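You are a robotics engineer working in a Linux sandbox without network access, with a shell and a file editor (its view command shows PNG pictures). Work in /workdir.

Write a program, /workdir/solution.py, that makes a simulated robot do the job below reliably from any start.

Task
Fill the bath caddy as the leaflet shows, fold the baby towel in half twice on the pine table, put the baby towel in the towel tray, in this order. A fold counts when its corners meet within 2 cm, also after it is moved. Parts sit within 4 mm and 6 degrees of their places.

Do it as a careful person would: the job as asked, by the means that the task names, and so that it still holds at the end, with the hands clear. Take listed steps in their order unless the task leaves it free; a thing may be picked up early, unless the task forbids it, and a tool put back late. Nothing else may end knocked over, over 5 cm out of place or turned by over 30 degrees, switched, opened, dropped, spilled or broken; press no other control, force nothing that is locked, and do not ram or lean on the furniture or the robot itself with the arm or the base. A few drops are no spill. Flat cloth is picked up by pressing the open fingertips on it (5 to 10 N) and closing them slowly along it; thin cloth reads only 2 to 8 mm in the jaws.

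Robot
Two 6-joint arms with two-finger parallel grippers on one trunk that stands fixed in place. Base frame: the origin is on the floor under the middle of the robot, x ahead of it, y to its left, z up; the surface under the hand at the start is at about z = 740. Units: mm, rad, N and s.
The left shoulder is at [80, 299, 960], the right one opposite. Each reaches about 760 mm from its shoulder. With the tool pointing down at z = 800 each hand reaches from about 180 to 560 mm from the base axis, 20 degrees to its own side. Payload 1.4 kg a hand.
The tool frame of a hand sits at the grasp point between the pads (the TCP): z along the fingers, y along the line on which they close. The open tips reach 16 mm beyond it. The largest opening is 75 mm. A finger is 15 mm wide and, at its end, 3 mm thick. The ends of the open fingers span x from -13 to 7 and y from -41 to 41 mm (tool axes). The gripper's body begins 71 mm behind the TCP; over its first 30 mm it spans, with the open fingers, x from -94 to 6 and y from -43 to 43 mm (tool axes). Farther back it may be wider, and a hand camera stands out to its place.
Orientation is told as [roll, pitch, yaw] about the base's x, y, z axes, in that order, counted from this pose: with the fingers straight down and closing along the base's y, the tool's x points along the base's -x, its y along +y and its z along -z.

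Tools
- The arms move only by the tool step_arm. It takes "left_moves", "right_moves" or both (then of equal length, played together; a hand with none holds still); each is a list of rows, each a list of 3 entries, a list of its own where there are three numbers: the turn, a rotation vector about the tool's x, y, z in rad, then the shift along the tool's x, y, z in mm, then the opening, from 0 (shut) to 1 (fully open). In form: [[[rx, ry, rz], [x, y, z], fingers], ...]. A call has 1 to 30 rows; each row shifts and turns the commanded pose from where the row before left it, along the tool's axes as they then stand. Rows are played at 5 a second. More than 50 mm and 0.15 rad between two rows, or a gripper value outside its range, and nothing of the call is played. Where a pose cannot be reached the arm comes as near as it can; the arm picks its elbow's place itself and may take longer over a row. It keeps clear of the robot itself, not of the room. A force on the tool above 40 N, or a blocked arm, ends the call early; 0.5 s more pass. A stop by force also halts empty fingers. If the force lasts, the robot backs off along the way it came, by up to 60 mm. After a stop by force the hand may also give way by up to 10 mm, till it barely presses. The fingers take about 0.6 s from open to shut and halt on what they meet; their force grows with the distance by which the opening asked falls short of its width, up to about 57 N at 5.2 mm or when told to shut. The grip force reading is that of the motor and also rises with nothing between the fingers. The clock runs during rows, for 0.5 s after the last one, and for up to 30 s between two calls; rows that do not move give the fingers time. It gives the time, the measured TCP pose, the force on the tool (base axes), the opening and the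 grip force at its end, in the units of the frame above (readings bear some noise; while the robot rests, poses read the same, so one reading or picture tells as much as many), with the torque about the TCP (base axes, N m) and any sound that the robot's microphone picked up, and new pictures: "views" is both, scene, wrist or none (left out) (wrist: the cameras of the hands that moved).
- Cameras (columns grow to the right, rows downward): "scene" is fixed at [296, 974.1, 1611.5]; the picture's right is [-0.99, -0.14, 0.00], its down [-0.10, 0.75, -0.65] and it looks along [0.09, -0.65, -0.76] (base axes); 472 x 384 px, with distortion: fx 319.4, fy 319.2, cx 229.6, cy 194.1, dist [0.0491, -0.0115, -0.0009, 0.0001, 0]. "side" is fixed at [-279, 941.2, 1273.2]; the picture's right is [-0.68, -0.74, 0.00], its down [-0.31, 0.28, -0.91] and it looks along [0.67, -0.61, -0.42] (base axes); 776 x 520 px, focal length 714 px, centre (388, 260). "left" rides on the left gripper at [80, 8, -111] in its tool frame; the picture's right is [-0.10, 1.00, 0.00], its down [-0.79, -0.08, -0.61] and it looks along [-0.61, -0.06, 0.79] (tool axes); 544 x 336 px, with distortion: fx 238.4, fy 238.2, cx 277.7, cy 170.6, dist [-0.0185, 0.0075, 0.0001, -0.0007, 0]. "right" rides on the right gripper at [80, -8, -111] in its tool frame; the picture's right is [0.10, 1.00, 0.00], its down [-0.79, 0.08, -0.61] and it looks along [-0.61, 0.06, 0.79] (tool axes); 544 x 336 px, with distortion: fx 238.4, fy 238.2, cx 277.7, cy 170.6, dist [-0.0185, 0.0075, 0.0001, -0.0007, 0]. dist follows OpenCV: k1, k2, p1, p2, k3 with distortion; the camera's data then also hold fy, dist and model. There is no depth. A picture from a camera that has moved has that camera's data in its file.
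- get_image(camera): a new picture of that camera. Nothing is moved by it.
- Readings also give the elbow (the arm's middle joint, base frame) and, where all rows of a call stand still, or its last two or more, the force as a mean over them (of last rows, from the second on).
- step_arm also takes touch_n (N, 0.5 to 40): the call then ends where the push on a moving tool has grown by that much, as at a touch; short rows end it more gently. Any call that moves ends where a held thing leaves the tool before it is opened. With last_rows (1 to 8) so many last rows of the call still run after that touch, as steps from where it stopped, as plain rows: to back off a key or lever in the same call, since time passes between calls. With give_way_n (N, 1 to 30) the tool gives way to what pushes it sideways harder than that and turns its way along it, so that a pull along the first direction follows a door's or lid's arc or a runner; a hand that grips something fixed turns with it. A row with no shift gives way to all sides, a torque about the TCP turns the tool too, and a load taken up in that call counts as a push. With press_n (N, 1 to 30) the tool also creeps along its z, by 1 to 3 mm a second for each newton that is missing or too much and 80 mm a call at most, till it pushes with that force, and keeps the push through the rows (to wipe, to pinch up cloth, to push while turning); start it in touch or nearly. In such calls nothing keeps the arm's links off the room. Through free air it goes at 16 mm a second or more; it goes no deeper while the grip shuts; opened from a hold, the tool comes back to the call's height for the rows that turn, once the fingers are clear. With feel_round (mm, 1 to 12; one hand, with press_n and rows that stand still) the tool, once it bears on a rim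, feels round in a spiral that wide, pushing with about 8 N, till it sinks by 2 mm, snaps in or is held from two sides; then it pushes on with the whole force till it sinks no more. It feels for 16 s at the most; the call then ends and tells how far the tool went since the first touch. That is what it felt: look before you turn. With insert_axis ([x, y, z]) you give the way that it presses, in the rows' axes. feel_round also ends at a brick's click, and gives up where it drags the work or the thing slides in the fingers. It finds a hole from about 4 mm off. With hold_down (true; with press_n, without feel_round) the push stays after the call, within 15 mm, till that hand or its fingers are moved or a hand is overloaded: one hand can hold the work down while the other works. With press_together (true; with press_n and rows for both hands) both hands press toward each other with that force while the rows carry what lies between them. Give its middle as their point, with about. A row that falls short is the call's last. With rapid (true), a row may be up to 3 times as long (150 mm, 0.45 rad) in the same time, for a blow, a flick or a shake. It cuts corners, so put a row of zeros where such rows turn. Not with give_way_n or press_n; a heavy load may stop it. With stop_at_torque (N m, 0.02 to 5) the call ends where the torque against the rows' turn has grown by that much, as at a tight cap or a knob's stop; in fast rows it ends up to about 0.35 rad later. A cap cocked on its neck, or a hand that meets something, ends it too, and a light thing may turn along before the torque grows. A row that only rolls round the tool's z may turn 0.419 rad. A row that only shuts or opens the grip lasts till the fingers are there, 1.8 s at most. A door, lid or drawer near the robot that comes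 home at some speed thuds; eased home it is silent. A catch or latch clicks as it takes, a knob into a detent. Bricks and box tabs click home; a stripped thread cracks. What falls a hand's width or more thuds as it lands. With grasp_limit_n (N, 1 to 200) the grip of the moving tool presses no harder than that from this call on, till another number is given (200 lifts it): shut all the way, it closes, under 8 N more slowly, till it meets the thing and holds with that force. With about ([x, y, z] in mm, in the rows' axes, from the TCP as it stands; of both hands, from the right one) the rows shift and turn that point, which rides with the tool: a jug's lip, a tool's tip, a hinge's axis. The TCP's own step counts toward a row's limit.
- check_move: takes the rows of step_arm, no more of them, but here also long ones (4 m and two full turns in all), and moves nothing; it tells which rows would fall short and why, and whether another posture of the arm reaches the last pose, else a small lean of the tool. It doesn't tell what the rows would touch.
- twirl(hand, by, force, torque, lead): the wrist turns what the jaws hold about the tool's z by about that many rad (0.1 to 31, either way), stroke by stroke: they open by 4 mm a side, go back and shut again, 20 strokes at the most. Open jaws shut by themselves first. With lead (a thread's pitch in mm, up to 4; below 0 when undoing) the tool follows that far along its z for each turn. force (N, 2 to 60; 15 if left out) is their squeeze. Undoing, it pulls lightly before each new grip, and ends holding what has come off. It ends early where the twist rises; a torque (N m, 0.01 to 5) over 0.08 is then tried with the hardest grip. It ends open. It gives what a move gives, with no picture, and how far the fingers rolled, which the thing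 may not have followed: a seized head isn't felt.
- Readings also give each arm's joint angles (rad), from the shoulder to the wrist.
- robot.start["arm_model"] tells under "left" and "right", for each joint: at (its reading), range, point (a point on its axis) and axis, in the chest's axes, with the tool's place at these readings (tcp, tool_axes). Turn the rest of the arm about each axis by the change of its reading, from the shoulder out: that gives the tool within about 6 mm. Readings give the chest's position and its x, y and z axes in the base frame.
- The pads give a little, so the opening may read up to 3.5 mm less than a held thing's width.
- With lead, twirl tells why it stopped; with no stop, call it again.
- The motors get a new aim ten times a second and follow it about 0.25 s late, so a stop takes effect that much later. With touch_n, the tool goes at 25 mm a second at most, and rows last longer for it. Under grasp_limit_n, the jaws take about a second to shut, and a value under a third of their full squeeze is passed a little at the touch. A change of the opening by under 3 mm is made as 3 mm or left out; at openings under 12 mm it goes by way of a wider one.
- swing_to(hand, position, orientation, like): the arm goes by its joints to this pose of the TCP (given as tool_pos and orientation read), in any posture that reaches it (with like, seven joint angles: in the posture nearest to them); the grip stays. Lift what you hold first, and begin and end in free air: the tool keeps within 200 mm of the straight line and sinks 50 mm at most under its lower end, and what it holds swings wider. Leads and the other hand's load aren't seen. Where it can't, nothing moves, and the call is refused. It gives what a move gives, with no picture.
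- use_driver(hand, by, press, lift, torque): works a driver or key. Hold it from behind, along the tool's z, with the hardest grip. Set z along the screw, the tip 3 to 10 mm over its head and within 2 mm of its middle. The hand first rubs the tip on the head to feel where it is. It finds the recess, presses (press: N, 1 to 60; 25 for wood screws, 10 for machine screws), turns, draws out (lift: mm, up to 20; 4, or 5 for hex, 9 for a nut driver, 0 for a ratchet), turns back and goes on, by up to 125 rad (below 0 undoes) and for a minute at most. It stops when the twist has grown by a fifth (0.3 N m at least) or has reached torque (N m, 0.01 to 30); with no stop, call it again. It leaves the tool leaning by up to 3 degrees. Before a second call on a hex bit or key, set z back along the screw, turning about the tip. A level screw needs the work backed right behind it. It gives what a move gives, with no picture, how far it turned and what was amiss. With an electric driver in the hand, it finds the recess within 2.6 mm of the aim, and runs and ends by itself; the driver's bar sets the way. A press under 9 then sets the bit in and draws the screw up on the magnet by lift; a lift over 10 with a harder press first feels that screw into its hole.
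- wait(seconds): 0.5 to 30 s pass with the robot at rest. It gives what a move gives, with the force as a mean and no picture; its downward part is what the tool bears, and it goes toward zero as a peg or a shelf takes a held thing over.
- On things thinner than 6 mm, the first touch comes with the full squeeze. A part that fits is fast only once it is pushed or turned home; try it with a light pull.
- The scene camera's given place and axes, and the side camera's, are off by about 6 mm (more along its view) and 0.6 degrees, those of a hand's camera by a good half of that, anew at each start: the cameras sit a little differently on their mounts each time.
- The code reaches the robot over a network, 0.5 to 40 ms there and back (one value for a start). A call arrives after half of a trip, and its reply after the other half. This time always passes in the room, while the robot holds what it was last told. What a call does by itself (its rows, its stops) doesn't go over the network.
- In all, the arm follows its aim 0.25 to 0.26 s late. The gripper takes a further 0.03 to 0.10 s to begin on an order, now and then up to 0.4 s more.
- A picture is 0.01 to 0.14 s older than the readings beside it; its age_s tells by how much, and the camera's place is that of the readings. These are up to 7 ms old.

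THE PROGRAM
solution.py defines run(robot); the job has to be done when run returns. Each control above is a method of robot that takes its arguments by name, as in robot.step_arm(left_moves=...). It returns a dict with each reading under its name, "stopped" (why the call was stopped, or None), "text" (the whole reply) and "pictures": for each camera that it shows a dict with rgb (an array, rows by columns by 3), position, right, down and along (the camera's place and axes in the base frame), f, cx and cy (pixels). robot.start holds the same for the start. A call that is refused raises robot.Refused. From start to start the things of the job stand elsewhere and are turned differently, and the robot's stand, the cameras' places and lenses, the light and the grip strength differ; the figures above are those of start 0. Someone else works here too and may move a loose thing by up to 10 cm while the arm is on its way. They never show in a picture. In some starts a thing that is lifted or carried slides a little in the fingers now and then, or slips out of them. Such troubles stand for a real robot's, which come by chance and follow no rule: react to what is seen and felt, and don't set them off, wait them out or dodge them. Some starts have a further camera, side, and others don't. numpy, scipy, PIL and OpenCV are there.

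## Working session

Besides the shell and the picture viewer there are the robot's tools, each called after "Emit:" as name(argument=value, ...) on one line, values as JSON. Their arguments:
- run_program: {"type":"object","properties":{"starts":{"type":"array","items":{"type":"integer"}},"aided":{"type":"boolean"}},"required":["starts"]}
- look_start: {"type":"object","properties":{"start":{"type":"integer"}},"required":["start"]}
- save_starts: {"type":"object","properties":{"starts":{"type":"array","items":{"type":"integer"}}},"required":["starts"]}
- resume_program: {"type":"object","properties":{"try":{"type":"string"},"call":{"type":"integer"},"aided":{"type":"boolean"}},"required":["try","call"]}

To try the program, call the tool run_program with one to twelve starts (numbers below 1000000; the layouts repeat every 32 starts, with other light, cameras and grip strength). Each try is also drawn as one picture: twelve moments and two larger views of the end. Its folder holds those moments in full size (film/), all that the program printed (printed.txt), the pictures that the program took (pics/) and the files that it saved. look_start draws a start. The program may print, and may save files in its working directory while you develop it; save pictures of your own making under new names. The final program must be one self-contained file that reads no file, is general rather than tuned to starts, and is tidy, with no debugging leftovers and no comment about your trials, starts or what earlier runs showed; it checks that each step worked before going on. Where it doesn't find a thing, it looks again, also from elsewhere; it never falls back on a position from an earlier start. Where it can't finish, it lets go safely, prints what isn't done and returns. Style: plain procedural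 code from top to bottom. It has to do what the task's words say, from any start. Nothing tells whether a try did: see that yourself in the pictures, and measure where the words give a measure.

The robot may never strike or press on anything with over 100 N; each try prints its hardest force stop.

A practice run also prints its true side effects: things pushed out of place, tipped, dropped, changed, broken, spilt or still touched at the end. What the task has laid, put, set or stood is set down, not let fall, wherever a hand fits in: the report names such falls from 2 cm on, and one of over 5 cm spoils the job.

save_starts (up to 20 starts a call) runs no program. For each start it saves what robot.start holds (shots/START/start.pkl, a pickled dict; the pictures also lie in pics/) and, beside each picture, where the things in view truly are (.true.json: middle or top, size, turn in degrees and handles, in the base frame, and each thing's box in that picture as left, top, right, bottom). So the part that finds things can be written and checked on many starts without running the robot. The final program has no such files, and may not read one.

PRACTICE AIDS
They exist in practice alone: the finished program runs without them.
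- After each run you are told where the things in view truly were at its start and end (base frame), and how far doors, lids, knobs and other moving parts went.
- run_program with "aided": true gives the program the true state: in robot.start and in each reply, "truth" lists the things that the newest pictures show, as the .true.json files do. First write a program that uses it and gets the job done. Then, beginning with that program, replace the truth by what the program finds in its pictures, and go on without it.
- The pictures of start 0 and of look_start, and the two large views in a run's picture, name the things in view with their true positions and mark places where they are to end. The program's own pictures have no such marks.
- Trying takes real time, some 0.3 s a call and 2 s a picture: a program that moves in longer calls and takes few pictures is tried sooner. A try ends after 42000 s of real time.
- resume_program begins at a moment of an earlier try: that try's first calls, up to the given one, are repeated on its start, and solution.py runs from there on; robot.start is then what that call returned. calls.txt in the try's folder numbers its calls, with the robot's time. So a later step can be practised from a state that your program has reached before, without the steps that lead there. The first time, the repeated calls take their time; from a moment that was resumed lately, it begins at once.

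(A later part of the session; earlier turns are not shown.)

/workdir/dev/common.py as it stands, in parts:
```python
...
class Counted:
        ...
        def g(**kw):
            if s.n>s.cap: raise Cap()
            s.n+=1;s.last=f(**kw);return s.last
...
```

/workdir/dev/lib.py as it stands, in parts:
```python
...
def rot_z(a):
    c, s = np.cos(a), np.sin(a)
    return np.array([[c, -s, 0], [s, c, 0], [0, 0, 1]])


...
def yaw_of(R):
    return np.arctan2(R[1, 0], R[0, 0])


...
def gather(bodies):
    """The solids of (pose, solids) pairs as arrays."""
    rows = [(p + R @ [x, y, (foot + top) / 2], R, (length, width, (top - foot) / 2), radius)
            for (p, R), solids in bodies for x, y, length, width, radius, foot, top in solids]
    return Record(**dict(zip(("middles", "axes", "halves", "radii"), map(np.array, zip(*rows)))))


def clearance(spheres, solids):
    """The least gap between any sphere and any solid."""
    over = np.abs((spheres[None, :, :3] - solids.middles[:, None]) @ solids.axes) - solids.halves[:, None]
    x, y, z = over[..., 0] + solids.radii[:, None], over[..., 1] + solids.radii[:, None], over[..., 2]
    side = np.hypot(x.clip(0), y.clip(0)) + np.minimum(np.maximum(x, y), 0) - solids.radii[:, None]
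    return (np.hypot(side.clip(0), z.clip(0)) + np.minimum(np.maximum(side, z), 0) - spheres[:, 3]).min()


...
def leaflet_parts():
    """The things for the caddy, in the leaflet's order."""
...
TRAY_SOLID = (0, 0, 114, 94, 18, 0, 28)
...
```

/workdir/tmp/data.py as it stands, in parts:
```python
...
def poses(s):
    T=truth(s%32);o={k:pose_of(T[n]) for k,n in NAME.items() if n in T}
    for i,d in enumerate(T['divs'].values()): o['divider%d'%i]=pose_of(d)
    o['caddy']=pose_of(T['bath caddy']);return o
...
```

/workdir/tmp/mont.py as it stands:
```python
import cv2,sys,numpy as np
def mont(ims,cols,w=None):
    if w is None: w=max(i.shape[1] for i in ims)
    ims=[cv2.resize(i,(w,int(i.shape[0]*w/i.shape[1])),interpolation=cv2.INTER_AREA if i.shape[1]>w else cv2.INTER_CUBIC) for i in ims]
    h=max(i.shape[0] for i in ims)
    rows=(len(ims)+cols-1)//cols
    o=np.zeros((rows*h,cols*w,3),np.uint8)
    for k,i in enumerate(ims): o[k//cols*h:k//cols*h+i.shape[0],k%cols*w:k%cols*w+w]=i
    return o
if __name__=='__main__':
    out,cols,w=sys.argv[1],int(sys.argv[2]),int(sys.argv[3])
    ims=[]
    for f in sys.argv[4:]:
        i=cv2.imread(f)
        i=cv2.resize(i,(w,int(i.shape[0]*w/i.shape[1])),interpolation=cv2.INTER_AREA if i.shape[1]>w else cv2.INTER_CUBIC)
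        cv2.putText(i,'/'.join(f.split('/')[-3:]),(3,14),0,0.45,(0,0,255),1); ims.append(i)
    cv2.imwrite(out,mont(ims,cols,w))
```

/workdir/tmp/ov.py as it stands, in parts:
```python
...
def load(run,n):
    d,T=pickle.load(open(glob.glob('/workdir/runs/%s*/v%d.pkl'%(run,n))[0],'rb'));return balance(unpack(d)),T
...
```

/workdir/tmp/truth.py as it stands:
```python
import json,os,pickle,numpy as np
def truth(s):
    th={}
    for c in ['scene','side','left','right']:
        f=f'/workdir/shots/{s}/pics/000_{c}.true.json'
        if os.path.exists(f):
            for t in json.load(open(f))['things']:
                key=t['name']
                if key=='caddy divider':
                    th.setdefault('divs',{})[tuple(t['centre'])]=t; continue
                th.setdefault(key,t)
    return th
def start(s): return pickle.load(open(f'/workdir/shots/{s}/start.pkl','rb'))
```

View /workdir/runs/078_start1/film.png

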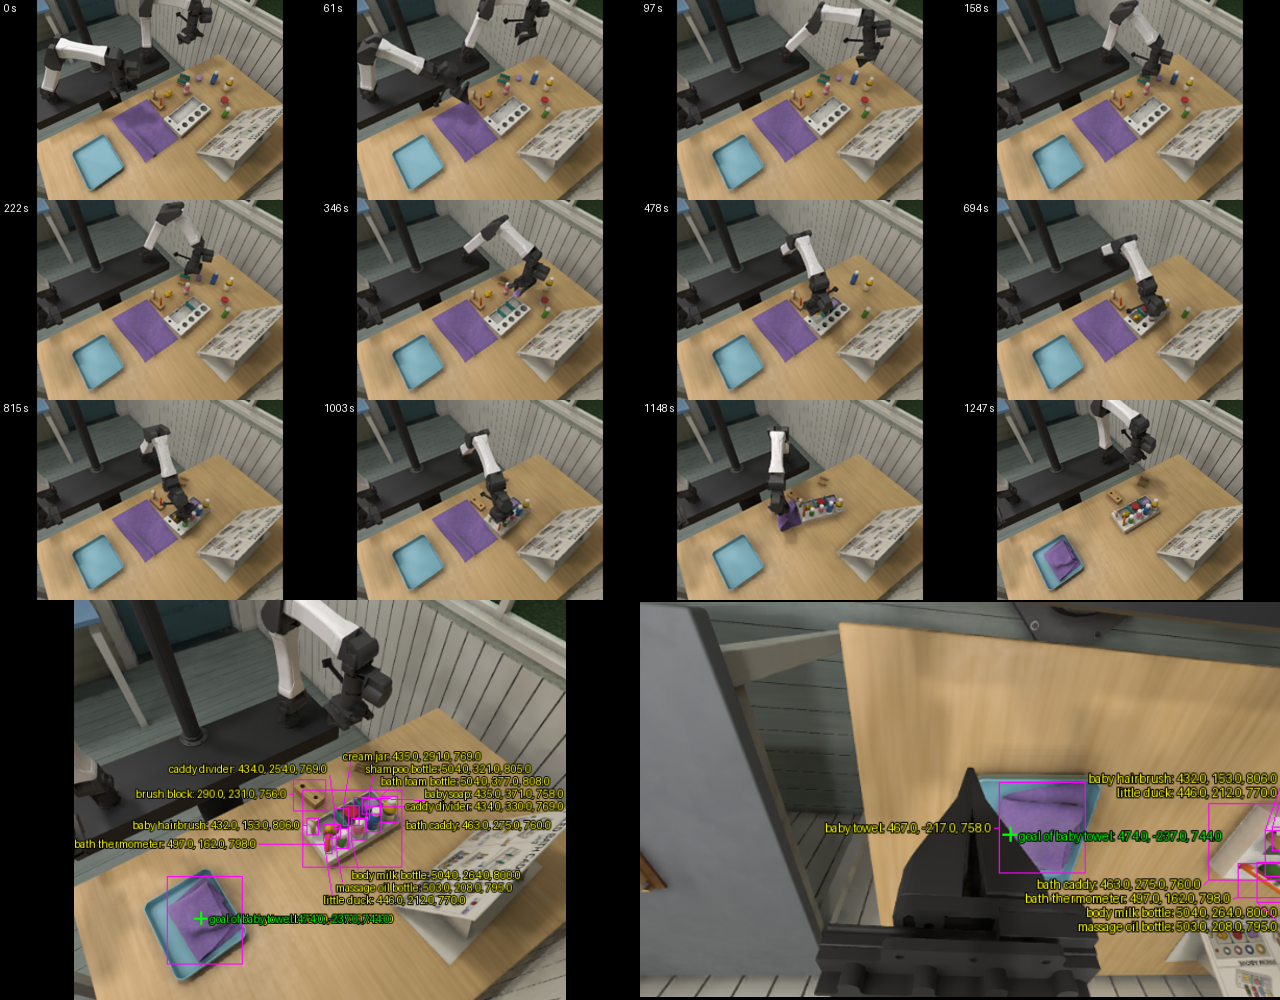

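```bash
cd /workdir && for s in 8 11; do echo == $s; sed -n '/^== soap/,$p' runs/078_start$s/log.txt | cut -c1-210; done
```

```text
== 8
== soap mark 206
PLAN 206 soap [434.5 398.7 742.4] c20 (0, 0) l0.0 [434.5 398.7 742.4]
  refit 209 soap 0.81 s0.81 n62 e-2,-0,1 y-0 t0/0
  refit 212 soap 0.81 s0.81 n78 e-1,0,0 y-1 t0/0
  move 213 [-0.4  1.  -1.7]
  refit 215 soap 0.98 s0.98 n92 e-1,-0,-0 y0 t0/0
 picked 219 True w 35.6 ['s1.00 n35'] [-0.2 -0.3 -0.1]
 letgo 220 z -2.6 [-0.4, 1.4, 2.7]
PLAN 222 soap final c13 (0, 0) l0.8 [435.2 395.4 741.4]
  refit 225 soap 1.00 s1.00 n35 e3,1,-1 y-1 t0/0
  refit 228 soap 0.98 s0.98 n66 e1,1,1 y-1 t0/0
  refit 231 soap 0.83 s0.83 n76 e3,0,1 y2 t1/0
  move 232 [ 0.7 -0.8 -1.9]
 picked 235 True w 35.6 ['s0.00 n0'] [ 0.  -1.3  0. ]
  hand 238 ['s0.83 n46'] e3,-0,1 y1 t1/0 d [ 0.1  0.  -0.6] [-0.2  8.1 -1.6] w 35.6
  caddy cs0.79 n62 (array([ 2.2, -0.2,  0.4]), array([-3.2, -6.1,  0.5]))
  hand 243 ['s0.95 n58'] e1,5,-0 y1 t5/5 d [ 0.7  0.2 -0.5] [-1.6 -8.9 -0.8] w 35.6
  caddy cs0.96 n95 (array([-2.1,  3.6, -0.3]), array([ 5.7, -0.3, -3.3]))
  hand 247 ['s0.81 n57'] e1,5,0 y1 t6/5 d [-0.  -0.  -0.5] [-0.1  7.2 -3.6] w 35.6
  hand 251 ['s0.86 n45'] e3,1,-0 y1 t0/1 d [ 0.7 -0.1 -0. ] [ 0.8 -3.1 -1.4] w 35.6
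  hand 254 ['s0.93 n46'] e3,-1,0 y1 t1/1 d [ 0.8 -0.1 -0. ] [-0.8 -2.1 -0.1] w 35.6
  SINK 262 h 1.6 miss [-0.1 -1.1 -0.7] at [-0.4  1.4] end [-0.4  1.4]
 letgo 262 z -3.2 [0.1, 0.5, 4.7]
RECOVER 264 soap the hand did not get to its goal [391.2 406.6 812.4] [([438.0, 398.0, 752.0], 0, 168.0)]
  refit 283 soap 0.96 s0.79 n48 e0,4,-1 y1 t0/0
survey 284 [('soap', 'e0,4,-1 y1 t0/0'), ('cream', 'e4,6,1 t0/0'), ('duck', 'e1,3,0 y1 t0/0'), ('bath ', 'e1,3,2 t0/0'), ('shamp', 'e-2,-1,0 t0/0'), ('body ', 'e-0,0,1 t0/0'), ('massa', 'e-3,-1,0 t0/0'), ('hair
PLAN 284 soap final c17 (0, 0) l0.8 [438.1 401.8 739.3]
  refit 287 soap 1.00 s0.45 n46 e3,-0,-1 y0 t0/0
  refit 290 soap 0.97 s0.97 n65 e1,1,0 y-0 t0/0
  refit 294 soap 0.94 s0.88 n76 e-0,0,1 y1 t0/0
 picked 298 True w 35.6 ['s0.00 n0'] [-0.  -1.8  0. ]
  hand 301 ['s0.97 n40'] e1,1,1 y-1 t1/0 d [ 0.4 -0.1 -0.1] [ 0.8 -0.8 -2.3] w 35.6
  caddy cs0.77 n57 (array([ 0.6, -3. ,  0.5]), array([-3.4, -6.8,  4.3]))
  hand 306 ['s0.91 n57'] e1,3,-1 y-0 t5/5 d [ 0.4 -0.  -0.1] [-1.1  2.2 -1.5] w 35.6
  caddy cs0.98 n88 (array([-0.1,  2.9, -1.5]), array([ 3.5,  1.2, -7.5]))
  SINK 320 h -1.1 miss [0.2 1.8 0.9] at [-1.2 -1.9] end [-1.2 -1.9]
 letgo 320 z 15.9 [-2.3, -1.4, 2.0]
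  caddy cs0.98 n129 (array([-0.4, -0. , -0.7]), array([ 3.7, -2.8,  0. ]))
 SITS 324 soap None s1.00 n15 (array([ 1.1, -0.2, 13.8]), 180, 't5') TRUE off [-0.7 -3.   0.5] yaw -8 tilt 0
  caddy cs1.00 n180 (array([ 0.9, -0.8, -0.3]), array([ 6.9, -1.7,  2.3]))
  caddy cs1.00 n41 (array([1.3, 0.7, 2.6]), array([ 0.2, -1.2,  0.1]))
 FINAL 334 soap False s0.81 n148 (array([-1.8, -2.1, -0.9]), 174, 't3') TRUE off [-0.7 -3.   0.5] yaw -8 tilt 0
OVER 339
== 11
== soap mark 169
PLAN 169 bath foam bottle [370. 715. 740.] c1 (0, 2) l0.5 [443.  550.  740.1]
  refit 172 bath foam bottle 0.99 s0.99 n131 e-3,1,2 t1/0
  refit 175 bath foam bottle 0.96 s0.96 n137 e-2,-0,1 t1/0
  move 176 [ 2.2 -0.4  0.7]
  refit 178 bath foam bottle 0.83 s0.83 n167 e-3,1,1 t0/0
 picked 183 True w 37.6 ['s0.81 n163'] [ 0.4  1.  -0.2]
  hand 186 ['s0.80 n164'] e-2,1,2 t2/1 d [ 0.2 -0.2 -0. ] [ 2.1  3.1 -1.3] w 37.6
  hand 190 ['s0.79 n165'] e-4,-0,3 t1/1 d [ 0.1 -0.   0. ] [ 0.6  2.8 -0. ] w 37.6
  move 194 [3.  1.2 3.6]
  SINK 201 h 2.8 miss [ 1.   0.1 -0.3] at [0.1 1.2] end [0.1 1.2]
 letgo 201 z -1.2 [-0.8, -0.8, 3.6]
PLAN 203 soap final c11 (0, 0) l0.5 [547.9 559.7 739.4]
  refit 206 soap 0.98 s0.98 n48 e-1,2,-0 y1 t0/0
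  refit 209 soap 0.87 s0.87 n71 e-2,3,-0 y1 t1/0
  move 211 [ 0.  -0.3 -2.1]
  refit 213 soap 0.78 s0.78 n80 e1,3,-1 y2 t1/0
  move 217 [ 2.4 -0.5 -0. ]
 picked 220 True w 35.6 ['s0.87 n47'] [ 0.6 -1.7  0.5]
  hand 223 ['s1.00 n46'] e2,2,1 y-0 t1/0 d [ 0.6  0.2 -0.6] [-2.9  4.1  4.4] w 35.6
  caddy cs0.92 n97 (array([-0.8,  0.4,  1.3]), array([ 5.8, -3.2, -5.8]))
  hand 227 ['s0.92 n61'] e12,-3,1 y-1 t1/1 d [ 0.7  0.1 -0.4] [0.2 1.6 1. ] w 35.6
  caddy cs0.99 n97 (array([10.8, -6.9,  1.3]), array([-1.1, -7.1, -7.3]))
  hand 230 ['s0.95 n60'] e11,-2,1 y0 t0/1 d [ 0.6  0.1 -0.5] [ 0.8  3.6 -1.2] w 35.6
  caddy cs0.97 n99 (array([-1.7,  1.6,  0. ]), array([ 0.4,  5.8, -0.7]))
  SINK 241 h 30.6 miss [-0.4 -0.3 -0.3] at [0.4 0.4] end [2.1 1.1]
  hand 244 ['s0.86 n59'] e14,-4,3 y-1 t0/1 d [ 0.5 -0.  -0.5] [-1.3  2.7  3.5] w 35.6
  caddy cs0.96 n100 (array([ 3.1, -2.4,  1.4]), array([ 0.6, -4. , -4.3]))
  AIM [-0.2 -3.   2.3] 1
  SINK 250 h 37.1 miss [0.9 0.6 0.3] at [ 0.5 -0.9] end [ 0.6 -0.6]
  hand 253 ['s0.88 n60'] e16,-4,2 y-1 t1/1 d [ 0.6 -0.  -0.4] [-1.3  3.   4.3] w 35.6
  caddy cs0.95 n100 (array([1.7, 0.5, 0.8]), array([-0.1, -1.3, -0.3]))
  AIM [ 0.2  1.4 -0. ] 2
  SINK 269 h -0.9 miss [0.7 0.5 0.9] at [0.4 0. ] end [0.4 0. ]
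 letgo 269 z 4.2 [-7.7, -1.0, 1.5]
  caddy cs0.96 n132 (array([-1.4, -0.8,  3.8]), array([ 3.9, -6.8, -2. ]))
 SITS 273 soap None s1.00 n23 (array([0.7, 1.3, 2.2]), -180, 't1') TRUE off [5.  1.  0.5] yaw 1 tilt 0
  caddy cs0.97 n173 (array([-11.7,   8. ,   2.3]), array([ 1.1,  3.5, 17.5]))
  caddy cs1.00 n76 (array([-1.3,  2.3,  1.5]), array([-0.6, -1.8,  2.8]))
 FINAL 283 soap False s0.81 n151 (array([5. , 2.6, 0.8]), -179, 't2') TRUE off [5.  1.  0.5] yaw 1 tilt 0
PLAN 283 soap final c27 (0, 0) l0.5 [579.  440.4 746.8]
  refit 286 soap 0.50 s0.50 n25 e23,14,-0 y-2 t0/0
  refit 289 soap 0.94 s0.38 n14 e23,14,-0 y-2 t0/0
  move 291 [-0.7  2.7 -0.4]
  refit 293 soap inf s0.00 n0 e23,14,-0 y-2 t0/0
RECOVER 295 soap the hand did not get to its goal [605.1 441.5 789.5] [([582.0, 446.0, 758.0], 0, 89.0)]
REGAIN 298 left None [ -4.9 -65.8  27.4  -5.4 -20.6 -16.7]
  refit 316 soap 1.00 s0.92 n38 e-0,1,-2 y-1 t0/0
survey 317 [('soap', 'e-0,1,-2 y-1 t0/0'), ('cream', 'e-3,-4,-0 t0/0'), ('duck', 'e-2,-2,-1 y-1 t0/0'), ('bath ', 'e-4,-2,2 t0/0'), ('shamp', 'e-12,-5,-1 t0/0'), ('body ', 'e-7,-6,2 t1/0'), ('massa', 'e1,0,0 t0
OVER 321
```

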